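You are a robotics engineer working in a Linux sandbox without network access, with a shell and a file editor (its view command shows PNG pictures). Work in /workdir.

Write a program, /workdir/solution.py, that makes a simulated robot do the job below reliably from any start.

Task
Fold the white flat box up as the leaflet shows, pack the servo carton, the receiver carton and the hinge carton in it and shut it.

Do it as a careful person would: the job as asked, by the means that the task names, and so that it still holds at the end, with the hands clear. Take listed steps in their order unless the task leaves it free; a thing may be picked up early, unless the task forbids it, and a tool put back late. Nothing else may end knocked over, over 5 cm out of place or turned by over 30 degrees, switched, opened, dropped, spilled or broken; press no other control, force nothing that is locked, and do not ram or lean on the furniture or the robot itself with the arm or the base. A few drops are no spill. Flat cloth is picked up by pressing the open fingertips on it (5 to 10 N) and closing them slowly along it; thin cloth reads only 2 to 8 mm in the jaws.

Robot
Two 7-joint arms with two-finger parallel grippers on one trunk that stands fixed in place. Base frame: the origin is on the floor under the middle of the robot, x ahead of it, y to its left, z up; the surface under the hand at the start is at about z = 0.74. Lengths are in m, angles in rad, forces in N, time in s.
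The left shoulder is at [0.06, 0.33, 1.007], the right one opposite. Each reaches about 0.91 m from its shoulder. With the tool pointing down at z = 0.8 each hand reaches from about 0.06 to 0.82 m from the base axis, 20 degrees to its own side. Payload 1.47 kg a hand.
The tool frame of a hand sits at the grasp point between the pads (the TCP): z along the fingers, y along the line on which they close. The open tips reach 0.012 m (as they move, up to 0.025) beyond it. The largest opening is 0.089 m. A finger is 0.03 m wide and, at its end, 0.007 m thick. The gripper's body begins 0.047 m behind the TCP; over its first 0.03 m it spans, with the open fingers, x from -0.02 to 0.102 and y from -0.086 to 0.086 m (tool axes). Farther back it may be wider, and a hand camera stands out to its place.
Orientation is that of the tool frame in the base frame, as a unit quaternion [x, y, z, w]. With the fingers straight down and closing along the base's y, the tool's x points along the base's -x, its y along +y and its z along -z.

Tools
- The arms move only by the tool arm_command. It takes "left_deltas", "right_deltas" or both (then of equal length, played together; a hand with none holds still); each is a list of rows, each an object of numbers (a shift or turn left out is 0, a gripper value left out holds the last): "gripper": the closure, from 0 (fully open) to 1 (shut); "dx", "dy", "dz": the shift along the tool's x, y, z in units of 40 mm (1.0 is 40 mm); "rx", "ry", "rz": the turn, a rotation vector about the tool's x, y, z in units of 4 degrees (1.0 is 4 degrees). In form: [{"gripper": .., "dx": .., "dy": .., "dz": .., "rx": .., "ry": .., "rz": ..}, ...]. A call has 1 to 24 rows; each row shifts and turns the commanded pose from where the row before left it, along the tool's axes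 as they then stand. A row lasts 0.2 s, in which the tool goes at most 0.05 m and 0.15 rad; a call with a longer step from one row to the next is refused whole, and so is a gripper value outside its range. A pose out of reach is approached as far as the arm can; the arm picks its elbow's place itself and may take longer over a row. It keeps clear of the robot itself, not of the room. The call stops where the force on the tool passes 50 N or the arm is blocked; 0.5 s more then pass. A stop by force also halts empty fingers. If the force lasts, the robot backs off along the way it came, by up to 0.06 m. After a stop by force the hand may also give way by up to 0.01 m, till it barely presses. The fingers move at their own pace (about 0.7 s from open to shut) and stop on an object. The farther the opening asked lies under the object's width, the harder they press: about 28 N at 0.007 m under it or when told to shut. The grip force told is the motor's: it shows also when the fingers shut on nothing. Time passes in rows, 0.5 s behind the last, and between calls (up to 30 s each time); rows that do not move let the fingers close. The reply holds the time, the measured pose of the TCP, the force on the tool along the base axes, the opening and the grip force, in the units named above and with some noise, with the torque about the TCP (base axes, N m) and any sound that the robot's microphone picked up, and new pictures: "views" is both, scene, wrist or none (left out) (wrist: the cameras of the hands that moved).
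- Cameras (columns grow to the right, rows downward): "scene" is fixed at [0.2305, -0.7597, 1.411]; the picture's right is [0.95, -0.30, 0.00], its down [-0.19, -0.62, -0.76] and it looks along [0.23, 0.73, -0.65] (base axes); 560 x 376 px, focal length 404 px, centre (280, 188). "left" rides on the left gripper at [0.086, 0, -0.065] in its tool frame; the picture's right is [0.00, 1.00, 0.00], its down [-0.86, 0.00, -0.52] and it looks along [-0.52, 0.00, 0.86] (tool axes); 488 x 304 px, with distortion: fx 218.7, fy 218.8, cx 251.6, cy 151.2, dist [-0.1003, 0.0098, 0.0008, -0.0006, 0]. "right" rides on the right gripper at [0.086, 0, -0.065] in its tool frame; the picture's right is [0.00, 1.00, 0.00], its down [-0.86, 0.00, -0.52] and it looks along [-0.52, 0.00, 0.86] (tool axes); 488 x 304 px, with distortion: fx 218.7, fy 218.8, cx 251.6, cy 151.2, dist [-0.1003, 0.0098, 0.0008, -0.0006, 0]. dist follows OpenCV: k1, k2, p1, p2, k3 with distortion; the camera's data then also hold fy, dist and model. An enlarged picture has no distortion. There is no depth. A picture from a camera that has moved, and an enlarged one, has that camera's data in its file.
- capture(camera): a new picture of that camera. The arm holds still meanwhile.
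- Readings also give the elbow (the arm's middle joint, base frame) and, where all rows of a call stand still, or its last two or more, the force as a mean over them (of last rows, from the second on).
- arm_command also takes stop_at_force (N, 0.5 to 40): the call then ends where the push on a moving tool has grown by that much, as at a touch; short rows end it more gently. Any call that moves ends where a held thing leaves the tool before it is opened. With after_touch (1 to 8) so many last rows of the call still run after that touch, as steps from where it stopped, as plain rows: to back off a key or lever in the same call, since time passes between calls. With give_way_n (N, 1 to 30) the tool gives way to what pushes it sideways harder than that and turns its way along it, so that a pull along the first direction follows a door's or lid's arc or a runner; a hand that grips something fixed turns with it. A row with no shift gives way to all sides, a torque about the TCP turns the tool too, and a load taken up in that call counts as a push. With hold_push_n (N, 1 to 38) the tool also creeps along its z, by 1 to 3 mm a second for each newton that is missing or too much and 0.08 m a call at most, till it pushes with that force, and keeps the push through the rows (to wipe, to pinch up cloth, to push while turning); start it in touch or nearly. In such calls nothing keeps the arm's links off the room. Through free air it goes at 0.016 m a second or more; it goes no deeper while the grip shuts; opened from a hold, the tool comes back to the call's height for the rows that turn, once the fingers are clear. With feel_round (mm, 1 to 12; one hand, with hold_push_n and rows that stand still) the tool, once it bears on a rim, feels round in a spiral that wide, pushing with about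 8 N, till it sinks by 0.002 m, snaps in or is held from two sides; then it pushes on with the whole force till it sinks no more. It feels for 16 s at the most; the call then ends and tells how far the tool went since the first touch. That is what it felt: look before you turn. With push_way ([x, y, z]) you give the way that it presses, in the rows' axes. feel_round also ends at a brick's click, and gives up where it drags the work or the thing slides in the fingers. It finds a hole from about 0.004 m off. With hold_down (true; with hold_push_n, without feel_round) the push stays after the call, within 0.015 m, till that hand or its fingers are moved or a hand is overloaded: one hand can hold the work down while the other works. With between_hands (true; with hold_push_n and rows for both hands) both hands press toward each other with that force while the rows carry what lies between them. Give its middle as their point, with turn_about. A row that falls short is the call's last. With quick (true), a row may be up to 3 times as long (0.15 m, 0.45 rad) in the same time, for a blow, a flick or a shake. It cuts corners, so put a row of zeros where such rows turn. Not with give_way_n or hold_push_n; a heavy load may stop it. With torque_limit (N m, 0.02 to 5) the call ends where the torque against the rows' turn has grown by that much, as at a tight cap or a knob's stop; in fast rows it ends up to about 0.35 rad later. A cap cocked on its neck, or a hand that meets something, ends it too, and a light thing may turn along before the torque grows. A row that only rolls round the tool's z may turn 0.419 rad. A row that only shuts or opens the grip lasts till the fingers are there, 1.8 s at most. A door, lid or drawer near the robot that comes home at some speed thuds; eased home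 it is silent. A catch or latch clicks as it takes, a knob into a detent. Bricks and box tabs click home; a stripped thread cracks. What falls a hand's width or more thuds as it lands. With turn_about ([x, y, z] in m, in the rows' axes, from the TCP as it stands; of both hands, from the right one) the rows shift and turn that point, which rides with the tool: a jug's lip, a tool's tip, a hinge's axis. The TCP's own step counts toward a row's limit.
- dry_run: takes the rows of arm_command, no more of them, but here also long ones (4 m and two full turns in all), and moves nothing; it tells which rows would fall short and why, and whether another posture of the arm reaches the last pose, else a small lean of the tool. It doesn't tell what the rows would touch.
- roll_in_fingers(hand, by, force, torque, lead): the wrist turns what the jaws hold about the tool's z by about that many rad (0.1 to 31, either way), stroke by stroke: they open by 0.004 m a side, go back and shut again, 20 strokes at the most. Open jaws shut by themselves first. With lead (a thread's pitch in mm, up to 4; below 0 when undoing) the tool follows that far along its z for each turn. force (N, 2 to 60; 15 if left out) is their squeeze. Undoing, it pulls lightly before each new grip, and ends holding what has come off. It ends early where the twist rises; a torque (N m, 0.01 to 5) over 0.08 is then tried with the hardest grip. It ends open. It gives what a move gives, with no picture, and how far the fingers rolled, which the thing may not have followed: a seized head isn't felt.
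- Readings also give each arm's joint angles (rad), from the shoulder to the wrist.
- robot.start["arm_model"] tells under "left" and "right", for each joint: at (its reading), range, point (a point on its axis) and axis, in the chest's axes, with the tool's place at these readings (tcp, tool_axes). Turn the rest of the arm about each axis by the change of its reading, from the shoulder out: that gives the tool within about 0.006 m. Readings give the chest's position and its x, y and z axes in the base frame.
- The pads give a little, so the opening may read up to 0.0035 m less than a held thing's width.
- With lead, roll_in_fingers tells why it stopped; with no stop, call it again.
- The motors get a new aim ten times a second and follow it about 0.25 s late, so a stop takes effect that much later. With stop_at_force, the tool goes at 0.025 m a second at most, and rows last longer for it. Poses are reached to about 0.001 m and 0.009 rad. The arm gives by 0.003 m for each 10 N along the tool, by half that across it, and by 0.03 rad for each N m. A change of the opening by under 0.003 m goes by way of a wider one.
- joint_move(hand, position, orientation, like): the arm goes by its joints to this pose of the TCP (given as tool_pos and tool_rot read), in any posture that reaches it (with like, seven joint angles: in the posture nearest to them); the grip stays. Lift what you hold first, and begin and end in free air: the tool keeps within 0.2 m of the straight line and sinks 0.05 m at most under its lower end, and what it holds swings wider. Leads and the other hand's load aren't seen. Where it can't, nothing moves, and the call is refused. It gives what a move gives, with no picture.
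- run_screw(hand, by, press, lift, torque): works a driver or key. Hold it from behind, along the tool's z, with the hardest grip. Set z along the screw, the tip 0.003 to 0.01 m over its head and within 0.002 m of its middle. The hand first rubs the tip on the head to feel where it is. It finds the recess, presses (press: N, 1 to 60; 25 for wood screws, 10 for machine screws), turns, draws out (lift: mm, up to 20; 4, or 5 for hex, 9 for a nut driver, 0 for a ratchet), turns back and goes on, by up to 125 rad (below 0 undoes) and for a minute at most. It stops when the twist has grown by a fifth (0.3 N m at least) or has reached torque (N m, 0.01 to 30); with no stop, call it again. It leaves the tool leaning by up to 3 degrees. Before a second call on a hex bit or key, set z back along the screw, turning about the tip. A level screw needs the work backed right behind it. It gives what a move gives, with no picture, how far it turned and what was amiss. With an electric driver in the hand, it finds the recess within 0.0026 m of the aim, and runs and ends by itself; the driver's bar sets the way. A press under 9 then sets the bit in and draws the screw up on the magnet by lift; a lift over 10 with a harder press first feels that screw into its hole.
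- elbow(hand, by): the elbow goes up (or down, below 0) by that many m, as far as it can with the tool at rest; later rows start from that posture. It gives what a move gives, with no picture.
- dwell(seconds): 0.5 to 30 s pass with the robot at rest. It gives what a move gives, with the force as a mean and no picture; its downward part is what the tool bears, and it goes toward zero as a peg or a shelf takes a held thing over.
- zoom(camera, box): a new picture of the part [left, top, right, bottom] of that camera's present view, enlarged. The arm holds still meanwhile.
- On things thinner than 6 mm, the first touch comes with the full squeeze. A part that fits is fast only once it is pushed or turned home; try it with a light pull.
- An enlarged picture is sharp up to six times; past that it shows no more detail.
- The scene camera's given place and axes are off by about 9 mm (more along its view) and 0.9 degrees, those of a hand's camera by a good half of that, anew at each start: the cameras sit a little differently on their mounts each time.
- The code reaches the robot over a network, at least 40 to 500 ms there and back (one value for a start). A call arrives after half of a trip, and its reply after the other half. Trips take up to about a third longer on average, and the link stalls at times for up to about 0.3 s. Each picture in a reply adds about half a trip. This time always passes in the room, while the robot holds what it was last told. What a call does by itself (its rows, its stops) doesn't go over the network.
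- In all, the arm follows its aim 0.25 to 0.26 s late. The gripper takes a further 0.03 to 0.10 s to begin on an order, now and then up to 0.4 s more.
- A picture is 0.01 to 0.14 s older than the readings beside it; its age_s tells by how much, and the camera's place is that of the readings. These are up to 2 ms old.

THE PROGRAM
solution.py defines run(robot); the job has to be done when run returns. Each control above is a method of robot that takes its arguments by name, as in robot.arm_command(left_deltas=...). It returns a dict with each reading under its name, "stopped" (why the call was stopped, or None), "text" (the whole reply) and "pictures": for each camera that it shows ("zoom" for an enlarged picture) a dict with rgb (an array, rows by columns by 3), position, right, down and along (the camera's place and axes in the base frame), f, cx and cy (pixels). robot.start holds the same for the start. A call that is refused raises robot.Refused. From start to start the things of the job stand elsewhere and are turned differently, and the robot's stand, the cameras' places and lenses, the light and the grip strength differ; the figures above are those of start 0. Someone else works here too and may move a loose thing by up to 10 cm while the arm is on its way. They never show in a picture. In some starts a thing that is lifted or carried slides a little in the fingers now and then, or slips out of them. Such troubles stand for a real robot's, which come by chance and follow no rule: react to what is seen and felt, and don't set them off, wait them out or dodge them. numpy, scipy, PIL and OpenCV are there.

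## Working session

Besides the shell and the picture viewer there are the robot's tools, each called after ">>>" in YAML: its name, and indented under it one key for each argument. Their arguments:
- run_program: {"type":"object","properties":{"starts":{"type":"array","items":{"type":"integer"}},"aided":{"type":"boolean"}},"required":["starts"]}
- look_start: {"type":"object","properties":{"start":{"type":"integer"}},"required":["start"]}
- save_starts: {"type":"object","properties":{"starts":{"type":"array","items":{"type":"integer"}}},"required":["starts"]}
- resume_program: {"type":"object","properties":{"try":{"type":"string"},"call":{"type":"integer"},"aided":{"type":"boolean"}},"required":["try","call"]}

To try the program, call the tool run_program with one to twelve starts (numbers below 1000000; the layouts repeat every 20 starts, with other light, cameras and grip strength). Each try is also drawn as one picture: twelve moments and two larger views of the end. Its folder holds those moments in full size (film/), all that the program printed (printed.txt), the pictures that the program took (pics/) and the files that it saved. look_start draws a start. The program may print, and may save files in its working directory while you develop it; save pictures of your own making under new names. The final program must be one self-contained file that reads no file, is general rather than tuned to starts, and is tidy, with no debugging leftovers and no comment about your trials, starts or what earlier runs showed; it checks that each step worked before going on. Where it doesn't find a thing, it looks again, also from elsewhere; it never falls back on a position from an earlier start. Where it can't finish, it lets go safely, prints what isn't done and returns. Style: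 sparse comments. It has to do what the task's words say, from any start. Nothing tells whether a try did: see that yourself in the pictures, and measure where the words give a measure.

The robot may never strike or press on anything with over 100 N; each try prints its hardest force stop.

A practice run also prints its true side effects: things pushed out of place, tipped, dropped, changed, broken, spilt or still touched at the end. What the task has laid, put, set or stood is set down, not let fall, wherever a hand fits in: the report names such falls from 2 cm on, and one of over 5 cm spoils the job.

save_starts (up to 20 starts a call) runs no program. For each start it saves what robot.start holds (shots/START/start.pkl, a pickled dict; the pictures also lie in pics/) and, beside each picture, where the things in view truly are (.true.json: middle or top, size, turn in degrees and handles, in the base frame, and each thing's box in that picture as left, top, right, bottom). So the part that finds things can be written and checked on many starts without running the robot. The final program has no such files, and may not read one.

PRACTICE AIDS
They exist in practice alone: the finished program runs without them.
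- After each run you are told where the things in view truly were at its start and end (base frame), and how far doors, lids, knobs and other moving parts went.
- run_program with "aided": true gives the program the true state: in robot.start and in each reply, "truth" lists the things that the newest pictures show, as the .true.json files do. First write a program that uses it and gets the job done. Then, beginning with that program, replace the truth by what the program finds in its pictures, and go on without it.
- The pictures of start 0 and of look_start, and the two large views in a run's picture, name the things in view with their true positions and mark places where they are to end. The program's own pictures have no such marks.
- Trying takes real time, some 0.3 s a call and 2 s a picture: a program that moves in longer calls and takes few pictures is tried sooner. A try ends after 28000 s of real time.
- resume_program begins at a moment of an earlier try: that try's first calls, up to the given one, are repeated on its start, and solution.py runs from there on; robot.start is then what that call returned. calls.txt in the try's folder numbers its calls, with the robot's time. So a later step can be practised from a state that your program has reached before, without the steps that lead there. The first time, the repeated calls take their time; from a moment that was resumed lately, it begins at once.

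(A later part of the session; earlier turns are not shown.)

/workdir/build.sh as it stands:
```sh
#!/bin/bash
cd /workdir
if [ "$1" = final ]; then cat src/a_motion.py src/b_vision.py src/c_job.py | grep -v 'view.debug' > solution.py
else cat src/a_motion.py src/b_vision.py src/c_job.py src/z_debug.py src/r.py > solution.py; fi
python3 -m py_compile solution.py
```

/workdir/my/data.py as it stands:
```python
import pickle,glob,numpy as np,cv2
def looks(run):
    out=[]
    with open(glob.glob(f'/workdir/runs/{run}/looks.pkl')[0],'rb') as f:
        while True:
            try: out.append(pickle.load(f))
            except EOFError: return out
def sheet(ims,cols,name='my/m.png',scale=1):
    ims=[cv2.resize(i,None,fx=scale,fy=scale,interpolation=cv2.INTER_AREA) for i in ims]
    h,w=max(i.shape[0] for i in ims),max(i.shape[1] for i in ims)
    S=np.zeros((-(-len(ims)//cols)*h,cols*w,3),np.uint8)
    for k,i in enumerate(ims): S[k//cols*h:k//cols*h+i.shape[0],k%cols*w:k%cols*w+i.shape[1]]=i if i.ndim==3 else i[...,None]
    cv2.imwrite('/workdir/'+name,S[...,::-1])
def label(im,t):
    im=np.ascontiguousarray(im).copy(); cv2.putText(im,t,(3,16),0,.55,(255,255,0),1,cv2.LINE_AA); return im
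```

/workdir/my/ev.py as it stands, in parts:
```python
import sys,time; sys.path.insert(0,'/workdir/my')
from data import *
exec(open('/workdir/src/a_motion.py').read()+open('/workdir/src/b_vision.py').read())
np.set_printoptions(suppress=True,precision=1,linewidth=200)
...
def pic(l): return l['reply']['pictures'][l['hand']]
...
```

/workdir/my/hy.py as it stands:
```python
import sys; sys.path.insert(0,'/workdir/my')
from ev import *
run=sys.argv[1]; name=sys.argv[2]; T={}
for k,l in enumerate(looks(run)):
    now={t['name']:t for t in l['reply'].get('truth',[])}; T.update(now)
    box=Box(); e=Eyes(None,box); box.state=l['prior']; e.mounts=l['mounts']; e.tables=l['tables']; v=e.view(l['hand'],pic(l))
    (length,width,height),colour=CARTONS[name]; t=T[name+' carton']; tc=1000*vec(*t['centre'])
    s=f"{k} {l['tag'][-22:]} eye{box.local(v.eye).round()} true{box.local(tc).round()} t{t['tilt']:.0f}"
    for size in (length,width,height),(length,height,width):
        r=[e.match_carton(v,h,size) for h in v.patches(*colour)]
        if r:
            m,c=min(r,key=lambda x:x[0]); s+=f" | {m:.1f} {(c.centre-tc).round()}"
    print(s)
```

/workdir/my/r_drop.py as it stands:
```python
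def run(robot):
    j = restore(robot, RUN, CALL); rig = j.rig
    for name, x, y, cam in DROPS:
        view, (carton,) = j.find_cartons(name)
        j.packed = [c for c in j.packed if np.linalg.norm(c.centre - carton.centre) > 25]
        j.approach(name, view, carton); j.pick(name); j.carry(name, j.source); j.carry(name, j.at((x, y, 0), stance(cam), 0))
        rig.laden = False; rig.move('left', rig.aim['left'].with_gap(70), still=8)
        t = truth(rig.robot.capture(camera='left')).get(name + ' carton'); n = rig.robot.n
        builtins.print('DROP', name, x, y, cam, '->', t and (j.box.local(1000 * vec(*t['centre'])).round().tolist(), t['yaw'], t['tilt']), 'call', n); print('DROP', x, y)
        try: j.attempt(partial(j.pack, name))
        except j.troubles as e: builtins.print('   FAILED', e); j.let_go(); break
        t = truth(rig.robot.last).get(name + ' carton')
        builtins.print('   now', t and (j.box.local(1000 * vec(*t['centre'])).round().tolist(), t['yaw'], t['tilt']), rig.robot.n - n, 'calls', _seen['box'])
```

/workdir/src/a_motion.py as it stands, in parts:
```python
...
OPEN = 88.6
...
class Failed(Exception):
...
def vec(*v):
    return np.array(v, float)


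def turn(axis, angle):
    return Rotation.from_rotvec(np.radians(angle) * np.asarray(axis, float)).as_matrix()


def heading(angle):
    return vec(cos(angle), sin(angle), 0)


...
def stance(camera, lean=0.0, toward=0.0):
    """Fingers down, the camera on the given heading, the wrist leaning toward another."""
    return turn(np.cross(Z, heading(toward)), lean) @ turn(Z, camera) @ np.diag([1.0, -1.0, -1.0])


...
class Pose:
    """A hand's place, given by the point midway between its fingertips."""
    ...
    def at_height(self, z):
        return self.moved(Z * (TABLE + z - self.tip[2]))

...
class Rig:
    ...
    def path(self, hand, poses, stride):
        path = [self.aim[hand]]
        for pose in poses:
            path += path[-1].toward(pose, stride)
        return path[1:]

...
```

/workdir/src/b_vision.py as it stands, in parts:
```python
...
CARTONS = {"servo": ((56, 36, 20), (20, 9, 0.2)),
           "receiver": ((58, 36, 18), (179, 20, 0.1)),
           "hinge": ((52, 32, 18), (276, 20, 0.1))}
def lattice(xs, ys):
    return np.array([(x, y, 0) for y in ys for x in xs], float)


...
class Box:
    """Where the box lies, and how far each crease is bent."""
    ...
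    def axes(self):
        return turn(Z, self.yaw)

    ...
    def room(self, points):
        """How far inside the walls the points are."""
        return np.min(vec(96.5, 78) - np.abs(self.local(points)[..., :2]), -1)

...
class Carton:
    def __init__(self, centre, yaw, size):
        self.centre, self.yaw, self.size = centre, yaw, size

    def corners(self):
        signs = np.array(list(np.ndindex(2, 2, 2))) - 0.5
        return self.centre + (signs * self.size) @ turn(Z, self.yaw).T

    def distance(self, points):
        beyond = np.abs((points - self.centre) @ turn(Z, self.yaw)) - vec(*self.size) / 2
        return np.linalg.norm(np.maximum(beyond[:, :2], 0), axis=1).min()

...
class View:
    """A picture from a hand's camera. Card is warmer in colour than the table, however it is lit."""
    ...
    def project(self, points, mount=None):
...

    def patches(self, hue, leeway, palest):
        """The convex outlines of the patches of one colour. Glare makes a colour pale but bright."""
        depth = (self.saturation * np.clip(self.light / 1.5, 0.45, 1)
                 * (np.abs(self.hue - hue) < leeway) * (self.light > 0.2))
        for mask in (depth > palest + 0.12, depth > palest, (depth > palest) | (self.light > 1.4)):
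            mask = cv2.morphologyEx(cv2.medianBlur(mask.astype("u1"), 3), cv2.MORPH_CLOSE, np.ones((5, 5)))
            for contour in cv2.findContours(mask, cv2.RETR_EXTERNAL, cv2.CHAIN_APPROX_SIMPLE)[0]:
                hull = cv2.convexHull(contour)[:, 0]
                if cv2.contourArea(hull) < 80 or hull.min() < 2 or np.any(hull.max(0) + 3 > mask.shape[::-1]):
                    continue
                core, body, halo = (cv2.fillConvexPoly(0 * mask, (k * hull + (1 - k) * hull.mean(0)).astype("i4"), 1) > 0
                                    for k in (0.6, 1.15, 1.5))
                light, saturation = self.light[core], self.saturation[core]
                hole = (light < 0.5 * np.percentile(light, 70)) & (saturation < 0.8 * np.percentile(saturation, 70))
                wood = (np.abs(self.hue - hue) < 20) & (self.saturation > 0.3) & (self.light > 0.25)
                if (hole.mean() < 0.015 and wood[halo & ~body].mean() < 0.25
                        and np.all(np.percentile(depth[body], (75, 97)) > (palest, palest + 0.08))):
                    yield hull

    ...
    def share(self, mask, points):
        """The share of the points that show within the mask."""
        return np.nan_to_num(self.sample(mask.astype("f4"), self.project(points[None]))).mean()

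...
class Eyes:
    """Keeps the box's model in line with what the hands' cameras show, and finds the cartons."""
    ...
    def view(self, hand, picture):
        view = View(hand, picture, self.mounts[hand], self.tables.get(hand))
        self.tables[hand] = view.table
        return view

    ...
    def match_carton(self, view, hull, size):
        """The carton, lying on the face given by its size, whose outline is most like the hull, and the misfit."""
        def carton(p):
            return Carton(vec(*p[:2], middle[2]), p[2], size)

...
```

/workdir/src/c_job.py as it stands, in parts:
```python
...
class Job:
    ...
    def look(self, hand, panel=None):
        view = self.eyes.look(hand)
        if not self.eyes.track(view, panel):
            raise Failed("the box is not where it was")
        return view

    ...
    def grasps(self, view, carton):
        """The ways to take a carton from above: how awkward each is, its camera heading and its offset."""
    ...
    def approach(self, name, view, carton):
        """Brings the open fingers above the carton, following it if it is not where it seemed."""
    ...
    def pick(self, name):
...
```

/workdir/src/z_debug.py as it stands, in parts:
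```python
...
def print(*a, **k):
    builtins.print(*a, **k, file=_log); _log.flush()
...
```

```bash
cd /workdir && cat > my/held.py <<'E'
import sys; sys.path.insert(0,'/workdir/my')
from ev import *
ims=[]
for run in sys.argv[1:]:
    run=run.split('/')[-1]
    for k,l in enumerate(looks(run)):
        if l['tag']!='pack': continue
        T={t['name']:t for t in l['reply'].get('truth',[])}
        held=[n for n in CARTONS if n+' carton' in T and T[n+' carton']['centre'][2]>0.79]
        if not held: continue
        name=held[0]; t=T[name+' carton']; tc=1000*vec(*t['centre'])
        box=Box(); e=Eyes(None,box); box.state=l['prior']; box.origin=box.origin+1000*X; e.mounts=l['mounts']; e.tables=l['tables']; v=e.view(l['hand'],pic(l))
        v.position=v.position-72*Z
        (length,width,height),colour=CARTONS[name]
        r=[e.match_carton(v,h,(length,width,height)) for h in v.patches(*colour)]
        im=np.ascontiguousarray(v.picture['rgb']).copy()
        if r:
            m,c=min(r,key=lambda x:x[0]); print(run,k,name,f'{m:.1f}',(c.centre+72*Z-tc).round(),t['tilt'])
            cv2.polylines(im,[cv2.convexHull(v.project(c.corners()).round().astype('i4'))],True,(0,255,0))
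        else: print(run,k,name,None)
        ims.append(label(im,run[4:]+' '+str(k)))
sheet(ims[:20],5,scale=0.7)
E
python3 my/held.py runs/055_* runs/051_* runs/050_*
```

```text
055_start20 50 servo 1.3 [-1. -1.  0.] 0
055_start20 55 receiver 12.3 [ 3. -7. -1.] 0
055_start20 60 hinge 10.4 [ 4. -6. -2.] 1
055_start23 50 servo 0.9 [-3.  0. -3.] 0
055_start23 55 receiver 4.0 [-1. -0. -1.] 0
055_start23 60 hinge 4.5 [-4.  0. -3.] 0
055_start26 54 servo 1.5 [-4.  0. -5.] 0
055_start26 59 receiver 3.4 [-4.  1. -4.] 0
055_start26 64 hinge 0.7 [-3.  0. -3.] 0
055_start27 50 servo 1.4 [-2. -1. -3.] 0
055_start27 55 receiver 0.5 [-3. -0. -3.] 0
055_start27 60 hinge 0.5 [-4. -1. -4.] 0
055_start32 51 servo 1.5 [-2. -2. -1.] 0
055_start32 56 receiver 13.2 [ 4.  5. -3.] 0
055_start32 65 hinge 13.2 [2. 5. 0.] 0
055_start39 50 servo 0.5 [-3. -1. -2.] 0
055_start39 55 receiver None
055_start39 60 hinge 0.5 [-3. -1. -2.] 0
051_start0 50 servo 1.3 [-3. -0. -3.] 0
051_start0 55 receiver 1.1 [-6.  0. -6.] 0
051_start0 60 hinge 7.9 [-4. -0. -4.] 0
051_start16 57 servo 0.6 [-2.  1. -1.] 0
051_start16 62 receiver 10.2 [ 3.  6. -5.] 0
051_start16 67 hinge 7.7 [-4.  0. -3.] 0
051_start17 50 servo 1.6 [-4. -1. -4.] 0
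051_start17 55 receiver 0.9 [-5. -1. -4.] 0
051_start17 60 hinge 0.6 [-4. -1. -2.] 0
051_start18 51 servo 2.3 [-2. -1. -2.] 0
051_start18 56 receiver 0.8 [-4. -0. -5.] 0
051_start18 61 hinge 0.3 [-3. -0. -4.] 1
051_start19 50 servo 1.9 [-2. -0. -3.] 1
051_start19 55 receiver 0.6 [-3.  0. -3.] 0
051_start19 61 hinge 1.2 [-5. -0. -4.] 0
051_start9 53 servo 2.4 [-4. -0. -4.] 0
051_start9 58 receiver 11.4 [ 4. -7. -3.] 0
051_start9 63 hinge 10.7 [ 2. -6. -5.] 0
050_start11 50 servo 1.0 [-2. -1. -2.] 0
050_start11 55 receiver 5.0 [-3. -2. -5.] 0
050_start11 60 hinge 0.8 [-4. -1. -4.] 0
050_start13 50 servo 2.1 [-3.  1. -4.] 0
050_start13 55 receiver 0.4 [-2. -0. -1.] 0
050_start13 60 hinge 0.8 [-4.  1. -3.] 0
050_start14 50 servo 1.2 [-3. -1. -1.] 0
050_start14 55 receiver 1.5 [-6. -0. -6.] 0
050_start14 63 hinge 6.2 [-4. -1. -3.] 0
050_start15 50 servo 0.8 [-3. -3. -3.] 0
050_start15 55 receiver 0.8 [-5. -3. -3.] 0
050_start15 60 hinge 0.8 [-4. -2. -4.] 1
050_start2 50 servo 2.0 [-4. -0. -4.] 0
050_start2 55 receiver 6.8 [-4. -0. -4.] 0
050_start2 60 hinge 11.3 [ 3.  6. -2.] 0
050_start4 50 servo 1.6 [-3. -0. -3.] 0
050_start4 55 receiver 3.0 [-3.  1. -3.] 0
050_start4 60 hinge 0.6 [-4.  0. -4.] 0
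```

View /workdir/my/m.png

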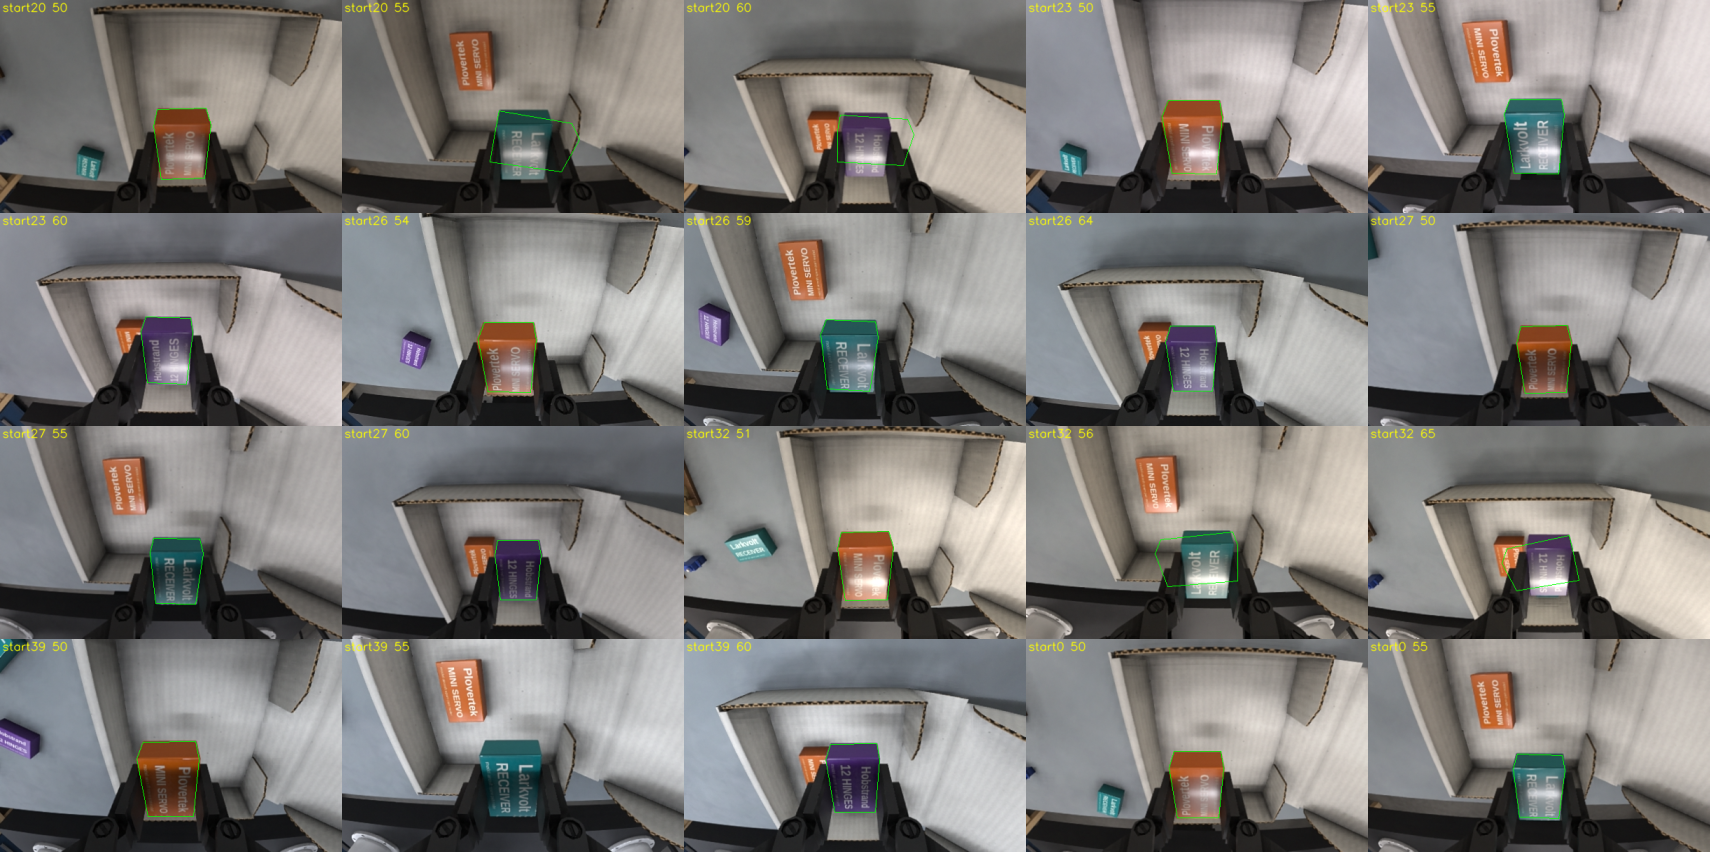

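```bash
cd /workdir && python3 - <<'E'
p='src/b_vision.py'; s=open(p).read()
s=s.replace('''    def patches(self, hue, leeway, palest):
        """The convex outlines of the patches of one colour. Glare makes a colour pale but bright."""
        depth = (self.saturation * np.clip(self.light / 1.5, 0.45, 1)
                 * (np.abs(self.hue - hue) < leeway) * (self.light > 0.2))
''','''    def depth(self, hue, leeway):
        """How deeply each pixel has this hue. Glare makes a colour pale but bright."""
        return (self.saturation * np.clip(self.light / 1.5, 0.45, 1)
                * (np.abs(self.hue - hue) < leeway) * (self.light > 0.2))

    def end_shift(self, carton, way, hue, leeway, palest):
        """How far the carton's end on this side lies from where it should."""
        end = carton.foot + way * np.ptp(carton.corners() @ way) / 2
        return 50 * self.share(self.depth(hue, leeway) > palest, end + np.outer(np.arange(-25, 25), way)) - 25

    def patches(self, hue, leeway, palest):
        """The convex outlines of the patches of one colour."""
        depth = self.depth(hue, leeway)
''')
s=s.replace('''        self.centre, self.yaw, self.size = centre, yaw, size

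''','''        self.centre, self.yaw, self.size = centre, yaw, size

    @property
    def foot(self):
        return self.centre - self.size[2] / 2 * Z

''')
open(p,'w').write(s)
E
cat > my/held.py <<'E'
import sys; sys.path.insert(0,'/workdir/my')
from ev import *
for run in sys.argv[1:]:
    run=run.split('/')[-1]; out=[]
    for k,l in enumerate(looks(run)):
        if l['tag']!='pack': continue
        T={t['name']:t for t in l['reply'].get('truth',[])}
        held=[n for n in CARTONS if n+' carton' in T and T[n+' carton']['centre'][2]>0.79]
        if not held: continue
        name=held[0]; t=T[name+' carton']; tc=1000*vec(*t['centre'])
        box=Box(); e=Eyes(None,box); e.mounts=l['mounts']; e.tables=l['tables']; v=e.view(l['hand'],pic(l))
        out.append(round(v.end_shift(Carton(tc,t['yaw'],CARTONS[name][0]),X,*CARTONS[name][1]),1))
    print(run,np.array(out))
E
python3 my/held.py runs/055_* runs/051_* runs/050_* runs/045_*
```

```text
055_start20 [ 1.  -1.5 -3.3]
055_start23 [ 0.   0.5 -1. ]
055_start26 [-0.1 -1.   0. ]
055_start27 [ 1.   0.  -0.3]
055_start32 [ 0.  -0.8 -5.7]
055_start39 [-0.7 -1.  -1. ]
051_start0 [ 0.5 -0.8 -2.5]
051_start16 [-0.3 -1.4 -1.9]
051_start17 [ 0.  -1.  -1.4]
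051_start18 [0.6 0.  0. ]
051_start19 [ 1.   0.5 -0.8]
051_start9 [-1.  -1.1 -6. ]
050_start11 [ 0.  -0.2 -4.9]
050_start13 [ 0.6  0.  -0.8]
050_start14 [-1.  -1.7 -2.1]
050_start15 [ 0.4 -2.2 -0.4]
050_start2 [ 0.  -1.  -3.4]
050_start4 [ 0.4 -1.  -0.7]
045_start10 [-1.8 -1.3 -2.4]
045_start5 [ 0.  -0.5 -0. ]
045_start7 [ 1.2 -0.6  0. ]
045_start8 [-0.1 -0.4 -3.3]
```

```bash
cd /workdir && grep -n "end_shift\|def depth\|def foot" src/b_vision.py src/c_job.py; wc -c src/r.py; sed -n '/# Packing/,/# Shutting/p' src/c_job.py
```

```text
src/b_vision.py:138:    def foot(self):
src/b_vision.py:196:    def depth(self, hue, leeway):
src/b_vision.py:201:    def end_shift(self, carton, way, hue, leeway, palest):
0 src/r.py
    # Packing

    def grasps(self, view, carton):
        """The ways to take a carton from above: how awkward each is, its camera heading and its offset."""
        box, corners = self.box, carton.corners()
        foot = carton.centre - carton.size[2] / 2 * Z
        clutter = (view.saturation > 0.3).astype("f4")
        cv2.fillConvexPoly(clutter, cv2.convexHull(view.project(corners).round().astype("i4")), 0)
        for skewed, quarter, offset in product((False, True), range(4), (0, -10, 10)):
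            camera = ((box.yaw if skewed else carton.yaw) + 90 * quarter + 180) % 360 - 180
            width = np.ptp(corners @ heading(camera + 90))
            fingers, knuckles = (foot + lattice(offset + vec(-16, 0, 16), np.r_[-beside, beside]) @ turn(Z, camera).T
                                 for beside in (width / 2 + np.arange(10, 23, 4), width / 2 + np.arange(0, 41, 10)))
            lens = foot + (offset + 100) * heading(camera) + 50 * Z
            cost = skewed + width / 40 + abs(offset) / 40 + abs(camera) / 500 + 4 * view.share(clutter, fingers)
            cost += (lens[0] > self.table_edge + 410) * view.share(view.warmth > 0.07, lens[None])
            sight = foot + 45 * heading(camera)
            for points, weight in (fingers, 0.3), (knuckles, 0.05), (sight, 0.03):
                cost += weight * max(6 - np.min(box.room(points) * np.sign(box.room(foot))), 0)
            if -170 < camera < 125:
                yield cost, camera, offset

    def approach(self, name, view, carton):
        """Brings the open fingers above the carton, following it if it is not where it seemed."""
        def above(height):
            camera = planned_camera + (carton.yaw - planned.yaw + 90) % 180 - 90
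            gap = np.clip(np.ptp(carton.corners() @ heading(camera + 90)) + 20, 54, OPEN)
            return Pose(carton.centre + offset * heading(camera), stance(camera), gap).at_height(height)

        for _ in range(4):
            (_, planned_camera, offset), planned, seen = min(self.grasps(view, carton)), carton, False
            self.rig.travel("left", above(110))
            for height in (110, 64):
                self.rig.move("left", above(height))
                view = self.eyes.look("left")
                if now := self.eyes.find_carton(view, name, carton):
                    carton, seen = now, now.is_like(planned)
                    if not seen:
                        break
            if seen:
                self.rig.move("left", above(64), stride=10)
                return offset
        raise Failed(f"the {name} carton is not where it was")

    def pick(self, name):
        rig = self.rig
        rig.grope("left", rig.aim["left"].at_height(5.5))
        self.source = rig.pose("left").moved(Z).with_gap(0)
        rig.move("left", self.source, still=5)
        if rig.pose("left").gap < 13:
            raise Failed(f"the fingers missed the {name} carton")
        rig.laden = True

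    def carry(self, name, pose):
        self.rig.move("left", pose.at_height(self.source.tip[2] - TABLE + 72), stride=20)
        if self.rig.pose("left").gap < 13:
            raise Failed(f"the {name} carton has slipped from the fingers")

    def set_down(self):
        rig = self.rig
        rig.move("left", rig.aim["left"].at_height(60), stride=10)
        for _ in range(2):
            rig.grope("left", rig.aim["left"].at_height(4))
            if rig.pose("left").tip[2] < self.source.tip[2] + 10:
                break
        rig.laden = False
        now = rig.pose("left")
        rig.move("left", now.with_gap(now.gap + 10), still=4)
        rig.move("left", rig.aim["left"].at_height(110))

    def free_spot(self, width):
        """A place on the box's floor with room for the held carton and the fingers."""
        def clearance(spot):
            needed = self.box.place(lattice(np.linspace(-1, 1, 5) * (47 - width / 2), (-width / 2, 0, width / 2)) + spot)
            fingers = self.box.place(lattice((-15, 0, 15), (-width / 2 - 18, width / 2 + 18)) + spot)
            return min([1.0, *[carton.distance(np.vstack([needed, fingers])) for carton in self.packed]])

        if width > 45:
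            return max(lattice((-53, 53, 0), (-2,)), key=clearance)
        return max((vec(0, 23, 0), *lattice((-48, 48), (-25, 23)), vec(0, -25, 0)), key=clearance)

    def lies_well(self, carton):
        """Whether the carton is in the box, clear of where the wings and the flap come down."""
        return bool(carton) and self.box.room(carton.corners()).min() > 12

    def pack(self, name):
        view, (carton,) = self.find_cartons(name)
        if self.lies_well(carton) and min(self.grasps(view, carton))[0] > 2:
            return self.packed.append(carton)
        offset = self.approach(name, view, carton)
        self.pick(name)
        spot = self.free_spot(self.rig.pose("left").gap) + offset * X
        for pose in (self.source, self.at((0, 130 * (self.box.room(self.source.tip) < 0), 0), stance(0), 0),
                     self.at(spot, stance(0), 0)):
            self.carry(name, pose)
        self.look("left")
        self.carry(name, self.at(spot, stance(0), 0))
        self.set_down()
        for viewpoint in (50, 0, 0), (0, 40, 90):
            carton = self.eyes.find_carton(self.inspect("left", *viewpoint), name)
            if self.lies_well(carton):
                return self.packed.append(carton)
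        raise Failed(f"the {name} carton does not lie well in the box")

    # Shutting
```

```bash
cd /workdir && python3 - <<'E'
p='src/c_job.py'; s=open(p).read()
s=s.replace('''        box, corners = self.box, carton.corners()
        foot = carton.centre - carton.size[2] / 2 * Z
''','''        box, corners, foot = self.box, carton.corners(), carton.foot
''')
s=s.replace('''                return offset
''','''                return carton, offset
''')
s=s.replace('''    def pick(self, name):
''','''    def pick(self, name, carton):
''')
s=s.replace('''            raise Failed(f"the fingers missed the {name} carton")
''','''            raise Failed(f"the fingers missed the {name} carton")
        if abs(self.eyes.look("left").end_shift(carton, self.source.axes[:, 0], *CARTONS[name][1])) > 15:
            raise Failed(f"the {name} carton is gripped off its middle")
''')
s=s.replace('''        offset = self.approach(name, view, carton)
        self.pick(name)
''','''        carton, offset = self.approach(name, view, carton)
        self.pick(name, carton)
''')
open(p,'w').write(s)
p='my/r_drop.py'; s=open(p).read()
s=s.replace("j.approach(name, view, carton); j.pick(name);","j.pick(name, j.approach(name, view, carton)[0]);")
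open(p,'w').write(s)
E
cat >> src/z_debug.py <<'E'
_es = View.end_shift
def _es2(self, *a):
    r = _es(self, *a); print('   ENDSHIFT', round(float(r), 1)); return r
View.end_shift = _es2
E
(echo "RUN, CALL = '051_start9', 305; DROPS = [('servo',0,62,0),('receiver',0,86,0),('hinge',10,35,0),('hinge',-20,0,0),('hinge',0,78,0),('hinge',0,100,0)]"; cat my/r_drop.py) > src/r.py; ./build.sh
```

```text
(no output)
```

>>> resume_program:
  try: "051_start9"
  call: 305
  aided: true

```text
start 9: the program ran to its end; ended at 1159 s after 323 calls; force stops 0; side effects: pc hinges was dropped, not set down; hinge carton was let fall 6 cm into its place; picture: runs/056_start9/film.png
truly, at the start (base frame, m): white flat box middle [0.432, -0.158, 0.741], turned -150.0 degrees; servo carton middle [0.335, 0.08, 0.75], turned -158.0 degrees; white flat box inside top [0.433, -0.159, 0.743], turned -150.0 degrees; receiver carton middle [0.399, 0.168, 0.749], turned -7.0 degrees; hinge carton middle [0.51, 0.077, 0.749], turned -159.0 degrees; aileron servo middle [0.377, 0.255, 0.756], turned -82.0 degrees; wing rib middle [0.538, 0.204, 0.761], turned -90.0 degrees; white flat box lid middle [0.537, -0.341, 0.741], turned to 0.0 degrees (shut 90.0, open 0.0); wing rib middle [0.533, 0.232, 0.761], turned -90.0 degrees; wing rib middle [0.541, 0.26, 0.761], turned -90.0 degrees; white flat box back wall middle [0.486, -0.252, 0.741], turned to -0.0 degrees (shut 90.0, open 0.0); white flat box left lid wing middle [0.636, -0.288, 0.741], turned to 0.0 degrees (shut 90.0, open 0.0); white flat box lid flap middle [0.586, -0.426, 0.741], turned to 0.0 degrees (shut 90.0, open 0.0); wing rib middle [0.535, 0.288, 0.761], turned -90.0 degrees; white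 flat box right lid wing middle [0.441, -0.4, 0.741], turned to 0.0 degrees (shut 90.0, open 0.0); wing rib middle [0.54, 0.316, 0.761], turned -90.0 degrees
truly, at the end (base frame, m): white flat box middle [0.442, -0.075, 0.741], turned -177.0 degrees; servo carton middle [0.391, -0.079, 0.761], turned -87.0 degrees; white flat box inside top [0.442, -0.077, 0.743], turned -177.0 degrees; receiver carton middle [0.496, -0.075, 0.752], turned -86.0 degrees; hinge carton middle [0.444, -0.077, 0.759], turned -87.0 degrees; white flat box wall top middle [0.438, 0.003, 0.795], turned to 85.1 degrees (shut 90.0, open 0.0); white flat box inner wall middle [0.438, -0.001, 0.769], turned to 94.1 degrees (shut 90.0, open 0.0); white flat box front wall middle [0.438, 0.007, 0.768], turned to 89.5 degrees (shut 90.0, open 0.0); white flat box left side middle [0.539, -0.071, 0.768], turned to 89.0 degrees (shut 90.0, open 0.0); white flat box left front ear middle [0.506, 0.006, 0.768], turned to 89.6 degrees (shut 90.0, open 0.0); white flat box left back ear middle [0.513, -0.151, 0.768], turned to 87.4 degrees (shut 90.0, open 0.0); white flat box right side middle [0.345, -0.08, 0.768], turned to 89.0 degrees (shut 90.0, open 0.0); white flat box right back ear middle [0.378, -0.158, 0.768], turned to 87.2 degrees (shut 90.0, open 0.0); white flat box back wall middle [0.447, -0.178, 0.758], turned to 38.0 degrees (shut 90.0, open 0.0); white flat box lid middle [0.451, -0.259, 0.821], turned to -0.4 degrees (shut 90.0, open 0.0); white flat box left lid wing middle [0.54, -0.245, 0.839], turned to 96.2 degrees (shut 90.0, open 0.0)
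truly, parts that move: white flat box lid turns from 90 (shut) to 0 (open) degrees: 0 at the start, -0.4 to 0 on the way, -0.4 at the end; white flat box back wall turns from 90 (shut) to 0 (open) degrees: -0 at the start, -0 to 39.5 on the way, 38 at the end; white flat box left lid wing turns from 90 (shut) to 0 (open) degrees: 0 at the start, 0 to 96.3 on the way, 96.2 at the end; white flat box lid flap turns from 90 (shut) to 0 (open) degrees: 0 at the start, 0 to 47.2 on the way, 47.2 at the end; white flat box right lid wing turns from 90 (shut) to 0 (open) degrees: 0 at the start, 0 to 96.4 on the way, 96.4 at the end; white flat box wall top turns from 90 (shut) to 0 (open) degrees: 85.2 at the start, 85.1 to 85.2 on the way, 85.1 at the end; white flat box left back ear turns from 90 (shut) to 0 (open) degrees: 87.5 at the start, 87.4 to 87.5 on the way, 87.4 at the end; white flat box right back ear turns from 90 (shut) to 0 (open) degrees: 87.3 at the start, 87.2 to 87.3 on the way, 87.2 at the end
DROP servo 0 62 0 -> ([-4.0, 47.0, 21.0], 179.0, 90) call 16
   now ([-52.0, -1.0, 21.0], -89.0, 90) 26 calls 437,-91,1
DROP receiver 0 86 0 -> None call 58
   now ([53.0, -2.0, 12.0], -89.0, 180) 26 calls 437,-91,1
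DROP hinge 10 35 0 -> ([10.0, 35.0, 21.0], -179.0, 21) call 100
   now ([3.0, 1.0, 12.0], -94.0, 0) 30 calls 437,-91,1
DROP hinge -20 0 0 -> ([-18.0, 0.0, 12.0], -86.0, 0) call 146
   now ([3.0, -2.0, 12.0], -89.0, 0) 26 calls 437,-91,1
DROP hinge 0 78 0 -> ([53.0, 125.0, 16.0], -1.0, 90) call 188
TROUBLE 201 the fingers missed the hinge carton
TROUBLE 223 the fingers missed the hinge carton
TROUBLE 242 the fingers missed the hinge carton
   now ([2.0, -2.0, 19.0], -87.0, 90) 86 calls 442,-75,3
DROP hinge 0 100 0 -> ([2.0, 101.0, 16.0], -1.0, 90) call 297
   now ([1.0, -2.0, 19.0], -87.0, 90) 26 calls 442,-75,3
```

```bash
cd /workdir && grep ENDSHIFT runs/056_start9/log.txt | tr -d '\n'; echo; grep -n "DROP\|CARTON\|look " runs/056_start9/log.txt | sed -n '/DROP 0 78/,/DROP 0 100/p' | cut -c1-170 | head -50;  python3 my/hy.py 056_start9 hinge 2>&1 | sed -n 48,62p
```

```text
   ENDSHIFT -2.0   ENDSHIFT -5.2   ENDSHIFT -0.5   ENDSHIFT 0.1   ENDSHIFT -0.7   ENDSHIFT -4.1   ENDSHIFT -7.4   ENDSHIFT -5.6   ENDSHIFT -7.5   ENDSHIFT -10.2   ENDSHIFT 0.9   ENDSHIFT -11.0
126:DROP 0 78
128:[192] overview:2 look 45 
129:   CARTON hinge (array([491.3,  32.5, 756. ]), -3, (52, 18, 32)) ([0.489, 0.034, 0.756], -1.0, 90)
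131:[196] approach:12 look 46 
132:   CARTON hinge (array([487.8,  33.3, 756. ]), -1, (52, 18, 32)) ([0.489, 0.034, 0.756], -1.0, 90)
133:[198] approach:12 look 47 
134:   CARTON hinge (array([487.4,  33.3, 756. ]), -2, (52, 18, 32)) ([0.489, 0.034, 0.756], -1.0, 90)
148:[211] overview:2 look 48 
151:[214] overview:2 look 49 
152:   CARTON hinge (array([491.9,  31.6, 756. ]), -3, (52, 18, 32)) ([0.489, 0.034, 0.756], -1.0, 90)
154:[218] approach:12 look 50 
155:   CARTON hinge (array([487.8,  33.4, 756. ]), -2, (52, 18, 32)) ([0.489, 0.034, 0.756], -1.0, 90)
156:[220] approach:12 look 51 
157:   CARTON hinge (array([487.5,  33.3, 756. ]), -2, (52, 18, 32)) ([0.489, 0.034, 0.756], -1.0, 90)
171:[230] overview:2 look 52 
174:[233] overview:2 look 53 
175:   CARTON hinge (array([492. ,  31.5, 756. ]), -1, (52, 18, 32)) ([0.489, 0.034, 0.756], -1.0, 90)
177:[237] approach:12 look 54 
178:   CARTON hinge (array([487.4,  33.1, 756. ]), -1, (52, 18, 32)) ([0.489, 0.034, 0.756], -1.0, 90)
179:[239] approach:12 look 55 
180:   CARTON hinge (array([487.9,  33.2, 756. ]), -1, (52, 18, 32)) ([0.489, 0.034, 0.756], -1.0, 90)
194:[249] overview:2 look 56 
197:[252] overview:2 look 57 
198:   CARTON hinge (array([491.2,  31.9, 756. ]), 0, (52, 18, 32)) ([0.489, 0.034, 0.756], -1.0, 90)
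200:[256] approach:12 look 58 
201:   CARTON hinge (array([489.4,  32. , 756. ]), 0, (52, 18, 32)) ([0.489, 0.034, 0.756], -1.0, 90)
202:[258] approach:12 look 59 
203:   CARTON hinge (array([489.6,  32.1, 756. ]), -1, (52, 18, 32)) ([0.489, 0.034, 0.756], -1.0, 90)
204:[262] pick:7 look 60 
206:[266] look:1 look 61 
209:[274] look:1 look 62 
211:   CARTON hinge (array([428.3, -79.7, 752. ]), 94, (52, 32, 18)) ([0.444, -0.077, 0.759], -87.0, 90)
214:[276] overview:2 look 63 
215:   CARTON hinge (array([452. , -84.4, 752. ]), 115, (52, 32, 18)) ([0.444, -0.077, 0.759], -87.0, 90)
217:[280] approach:12 look 64 
218:   CARTON hinge (array([431.9, -81.5, 752. ]), 79, (52, 32, 18)) ([0.444, -0.077, 0.759], -87.0, 90)
220:[283] approach:12 look 65 
221:   CARTON hinge (array([439.9, -76.9, 759. ]), 95, (52, 18, 32)) ([0.444, -0.077, 0.759], -87.0, 90)
223:[287] approach:12 look 66 
224:   CARTON hinge (array([444.4, -75.3, 759. ]), 93, (52, 18, 32)) ([0.444, -0.077, 0.759], -87.0, 90)
225:[289] approach:12 look 67 
226:   CARTON hinge (array([444.6, -75.4, 759. ]), 93, (52, 18, 32)) ([0.444, -0.077, 0.759], -87.0, 90)
227:[293] pick:7 look 68 
229:DROP 0 100
47 pack/approach eye[139. 123. 145.] true[ 53. 125.  16.] t90 | 4.1 [-7. -0. -7.] | 1.5 [-2. -1.  0.]
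48 find_box/overview eye[-211. -134.  379.] true[ 53. 125.  16.] t90 | 10.2 [12. 14. -7.] | 9.5 [ 8. 10.  0.]
49 /find_cartons/overview eye[-190.  240.  372.] true[ 53. 122.  16.] t90 | 5.0 [ 8. -4. -7.] | 2.9 [ 3. -2.  0.]
50 pack/approach eye[143. 117. 192.] true[ 53. 122.  16.] t90 | 5.1 [-6. -0. -7.] | 1.7 [-1. -1.  0.]
51 pack/approach eye[137. 119. 146.] true[ 53. 122.  16.] t90 | 4.0 [-7. -1. -7.] | 1.4 [-1. -1.  0.]
52 find_box/overview eye[-213. -135.  379.] true[ 53. 122.  16.] t90 | 10.2 [11. 15. -7.] | 9.6 [ 7. 10.  0.]
53 /find_cartons/overview eye[-191.  239.  372.] true[ 53. 122.  16.] t90 | 5.1 [ 8. -4. -7.] | 3.0 [ 3. -3.  0.]
54 pack/approach eye[143. 119. 192.] true[ 53. 122.  16.] t90 | 4.5 [-6. -0. -7.] | 1.8 [-2. -1.  0.]
55 pack/approach eye[138. 120. 144.] true[ 53. 122.  16.] t90 | 4.2 [-7. -1. -7.] | 1.5 [-1. -1.  0.]
56 find_box/overview eye[-213. -136.  379.] true[ 53. 122.  16.] t90 | 9.5 [14. 17. -7.] | 8.9 [ 9. 12.  0.]
57 /find_cartons/overview eye[-187.  232.  372.] true[ 52. 106.  16.] t90 | 4.5 [ 7. -4. -7.] | 2.4 [ 2. -2.  0.]
58 pack/approach eye[ 57. 191. 188.] true[ 52. 106.  16.] t90 | 2.8 [ 0. -9. -7.] | 1.3 [ 0. -2.  0.]
59 pack/approach eye[ 55. 191. 142.] true[ 52. 106.  16.] t90 | 1.5 [ 1. -9. -7.] | 1.3 [ 1. -2.  0.]
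60 pack/pick eye[ 55. 191.  93.] true[ 53. 106.  20.] t90 | 3.3 [  5. -18. -11.] | 1.3 [ 1. -5. -4.]
61 pack eye[ 88.   1. 165.] true[ 3. -3. 92.] t90 | 32.7 [-68.  -6. -80.] | 28.8 [-63.  -6. -73.]
```

```bash
cd /workdir && sed -n 135,147p runs/056_start9/log.txt | cut -c1-220; sed -n 198,203p runs/056_start9/calls.txt; ls runs/056_start9/pics | grep scene
```

```text
Traceback (most recent call last):
  File "solution.py", line 1393, in step2
    try: return step()
                ~~~~^^
  File "solution.py", line 1181, in pack
    self.pick(name, carton)
    ~~~~~~~~~^^^^^^^^^^^^^^
  File "solution.py", line 1139, in pick
    raise Failed(f"the fingers missed the {name} carton")
<run_path>.Failed: the fingers missed the hinge carton

Trying again: the fingers missed the hinge carton.
[210] overview:1 jump r box=438,-89,1
198 396.8 s arm_command
199 398.9 s joint_move
200 405.2 s joint_move
201 405.3 s capture
202 407.0 s arm_command
203 411.7 s joint_move
562_scene.json
562_scene.png
584_scene.json
584_scene.png
603_scene.json
603_scene.png
```

```bash
cd /workdir && sed -n 502,508p runs/056_start9/calls.txt; python3 -c "
import cv2
im=cv2.imread('runs/056_start9/pics/562_scene.png')[60:260,180:440]; cv2.imwrite('my/m.png',cv2.resize(im,None,fx=3,fy=3,interpolation=cv2.INTER_CUBIC))"
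```

```text
502 946.8 s arm_command
503 947.0 s capture
504 948.0 s arm_command
505 950.6 s arm_command
506 952.5 s arm_command
507 952.6 s capture
508 954.0 s arm_command
```

View /workdir/my/m.png

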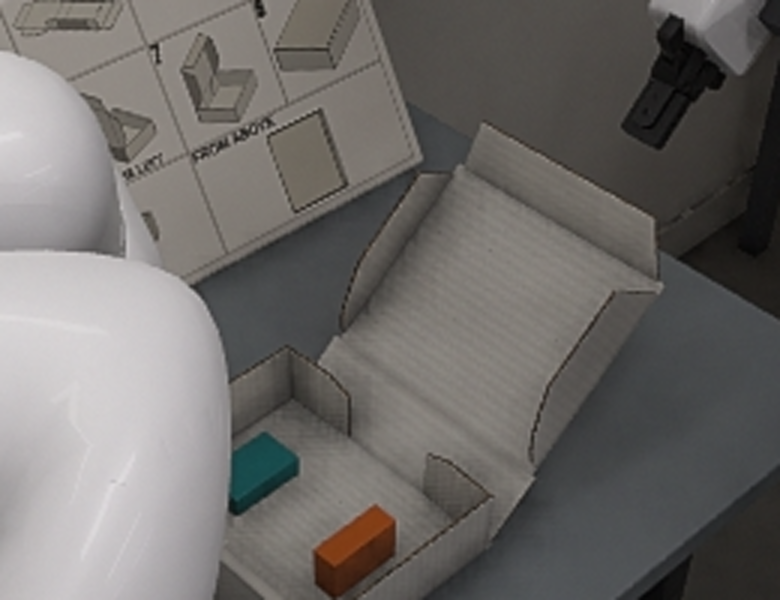

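```bash
cd /workdir && python3 - <<'E'
p='src/b_vision.py'; s=open(p).read()
s=s.replace('''    def distance(self, points):
        beyond''','''    def opening(self, camera):
        """How wide the fingers open for it with the camera on this heading."""
        return np.clip(np.ptp(self.corners() @ heading(camera + 90)) + 20, 54, OPEN)

    def distance(self, points):
        beyond''')
open(p,'w').write(s)
p='src/c_job.py'; s=open(p).read()
old=s[s.index("    def grasps("):s.index("    def approach(")]
new='''    def grasps(self, view, carton):
        """The ways to take a carton from above: how awkward each is, its camera heading and its offset."""
        box, foot = self.box, carton.foot
        clutter = (view.saturation > 0.3).astype("f4")
        cv2.fillConvexPoly(clutter, cv2.convexHull(view.project(carton.corners()).round().astype("i4")), 0)
        for skewed, quarter, offset in product((False, True), range(4), (0, -10, 10)):
            camera = ((box.yaw if skewed else carton.yaw) + 90 * quarter + 180) % 360 - 180
            gap = carton.opening(camera)
            fingers, knuckles = (foot + lattice(offset + vec(-16, 0, 16), np.r_[-beside, beside]) @ turn(Z, camera).T
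                                 for beside in (gap / 2 + np.arange(0, 13, 4), gap / 2 + np.arange(-10, 31, 10)))
            sight, lens = foot + 45 * heading(camera), foot + (offset + 100) * heading(camera) + 50 * Z
            cost = skewed + (gap + abs(offset)) / 40 + abs(camera) / 500 + 4 * view.share(clutter, fingers)
            # Far back, the camera's mount may meet the leaflet.
            cost += (lens[0] > self.table_edge + 410) * view.share(view.warmth > 0.07, lens[None])
            for points, weight in (fingers, 0.3), (knuckles, 0.1), (sight, 0.03):
                cost += weight * max(6 - np.min(box.room(points) * np.sign(box.room(foot))), 0)
            if -170 < camera < 125:
                yield cost, camera, offset

'''
s=s.replace(old,new)
s=s.replace('''            gap = np.clip(np.ptp(carton.corners() @ heading(camera + 90)) + 20, 54, OPEN)
            return Pose(carton.centre + offset * heading(camera), stance(camera), gap).at_height(height)
''','''            tip = carton.centre + offset * heading(camera)
            return Pose(tip, stance(camera), carton.opening(camera)).at_height(height)
''')
s=s.replace("min(self.grasps(view, carton))[0] > 2:","min(self.grasps(view, carton))[0] > 2.5:")
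open(p,'w').write(s)
E
(echo "RUN, CALL = '051_start9', 305; DROPS = [('hinge',0,78,0),('hinge',0,82,0),('hinge',30,64,0),('servo',-40,66,0),('servo',-30,90,0),('receiver',60,30,0),('receiver',40,72,0)]"; cat my/r_drop.py) > src/r.py; ./build.sh
```

```text
(no output)
```

>>> resume_program:
  try: "051_start9"
  call: 305
  aided: true

```text
start 9: the program ran to its end; ended at 1141 s after 323 calls; force stops 0; side effects: none; picture: runs/057_start9/film.png
truly, at the start (base frame, m): white flat box middle [0.432, -0.158, 0.741], turned -150.0 degrees; servo carton middle [0.335, 0.08, 0.75], turned -158.0 degrees; white flat box inside top [0.433, -0.159, 0.743], turned -150.0 degrees; receiver carton middle [0.399, 0.168, 0.749], turned -7.0 degrees; hinge carton middle [0.51, 0.077, 0.749], turned -159.0 degrees; aileron servo middle [0.377, 0.255, 0.756], turned -82.0 degrees; wing rib middle [0.538, 0.204, 0.761], turned -90.0 degrees; white flat box lid middle [0.537, -0.341, 0.741], turned to 0.0 degrees (shut 90.0, open 0.0); wing rib middle [0.533, 0.232, 0.761], turned -90.0 degrees; wing rib middle [0.541, 0.26, 0.761], turned -90.0 degrees; white flat box back wall middle [0.486, -0.252, 0.741], turned to -0.0 degrees (shut 90.0, open 0.0); white flat box left lid wing middle [0.636, -0.288, 0.741], turned to 0.0 degrees (shut 90.0, open 0.0); white flat box lid flap middle [0.586, -0.426, 0.741], turned to 0.0 degrees (shut 90.0, open 0.0); wing rib middle [0.535, 0.288, 0.761], turned -90.0 degrees; white flat box right lid wing middle [0.441, -0.4, 0.741], turned to 0.0 degrees (shut 90.0, open 0.0); wing rib middle [0.54, 0.316, 0.761], turned -90.0 degrees
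truly, at the end (base frame, m): white flat box middle [0.437, -0.091, 0.741], turned -179.0 degrees; servo carton middle [0.403, -0.117, 0.771], turned -88.0 degrees; white flat box inside top [0.437, -0.093, 0.743], turned -179.0 degrees; receiver carton middle [0.501, -0.07, 0.752], turned 2.0 degrees; hinge carton middle [0.441, -0.068, 0.752], turned 4.0 degrees; white flat box right lid wing middle [0.349, -0.266, 0.84], turned to 96.4 degrees (shut 90.0, open 0.0); white flat box lid flap middle [0.44, -0.336, 0.891], turned to 47.2 degrees (shut 90.0, open 0.0); white flat box wall top middle [0.436, -0.013, 0.795], turned to 85.1 degrees (shut 90.0, open 0.0); white flat box lid middle [0.439, -0.274, 0.822], turned to -0.3 degrees (shut 90.0, open 0.0); white flat box left side middle [0.534, -0.09, 0.768], turned to 89.0 degrees (shut 90.0, open 0.0); white flat box left front ear middle [0.503, -0.012, 0.768], turned to 89.6 degrees (shut 90.0, open 0.0); white flat box inner wall middle [0.436, -0.016, 0.769], turned to 94.1 degrees (shut 90.0, open 0.0); white flat box front wall middle [0.436, -0.009, 0.768], turned to 89.5 degrees (shut 90.0, open 0.0); white flat box left lid wing middle [0.529, -0.263, 0.84], turned to 96.2 degrees (shut 90.0, open 0.0); white flat box left back ear middle [0.505, -0.17, 0.768], turned to 87.5 degrees (shut 90.0, open 0.0); white flat box right back ear middle [0.37, -0.172, 0.768], turned to 87.2 degrees (shut 90.0, open 0.0)
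truly, parts that move: white flat box lid turns from 90 (shut) to 0 (open) degrees: 0 at the start, -0.3 to 0 on the way, -0.3 at the end; white flat box back wall turns from 90 (shut) to 0 (open) degrees: -0 at the start, -0 to 39.5 on the way, 38.5 at the end; white flat box left lid wing turns from 90 (shut) to 0 (open) degrees: 0 at the start, 0 to 96.3 on the way, 96.2 at the end; white flat box lid flap turns from 90 (shut) to 0 (open) degrees: 0 at the start, 0 to 47.2 on the way, 47.2 at the end; white flat box right lid wing turns from 90 (shut) to 0 (open) degrees: 0 at the start, 0 to 96.4 on the way, 96.4 at the end; white flat box wall top turns from 90 (shut) to 0 (open) degrees: 85.2 at the start, 85.1 to 85.2 on the way, 85.1 at the end; white flat box left back ear turns from 90 (shut) to 0 (open) degrees: 87.5 at the start, 87.5 to 87.5 on the way, 87.5 at the end; white flat box right back ear turns from 90 (shut) to 0 (open) degrees: 87.3 at the start, 87.2 to 87.3 on the way, 87.2 at the end
DROP hinge 0 78 0 -> ([1.0, 122.0, 9.0], -179.0, 180) call 16
   now ([-53.0, -1.0, 12.0], 91.0, 180) 26 calls 437,-91,1
DROP hinge 0 82 0 -> ([17.0, 136.0, 9.0], -106.0, 0) call 58
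   now ([2.0, 24.0, 12.0], -179.0, 0) 26 calls 437,-91,1
DROP hinge 30 64 0 -> ([32.0, 9.0, 12.0], -88.0, 180) call 100
   now ([5.0, 23.0, 12.0], 1.0, 180) 26 calls 437,-91,1
DROP servo -40 66 0 -> ([-39.0, 53.0, 21.0], -179.0, 90) call 142
   now ([-39.0, 53.0, 21.0], -179.0, 90) 4 calls 437,-91,1
DROP servo -30 90 0 -> ([-28.0, 107.0, 28.0], 90.0, 90) call 162
   now ([-35.0, -25.0, 31.0], -92.0, 90) 30 calls 437,-91,1
DROP receiver 60 30 0 -> ([63.0, 29.0, 12.0], 4.0, 0) call 208
TROUBLE 225 the receiver carton is gripped off its middle
TROUBLE 258 the receiver carton is gripped off its middle
TROUBLE 281 the receiver carton is gripped off its middle
TROUBLE 318 the receiver carton is gripped off its middle
   FAILED the receiver carton is gripped off its middle
```

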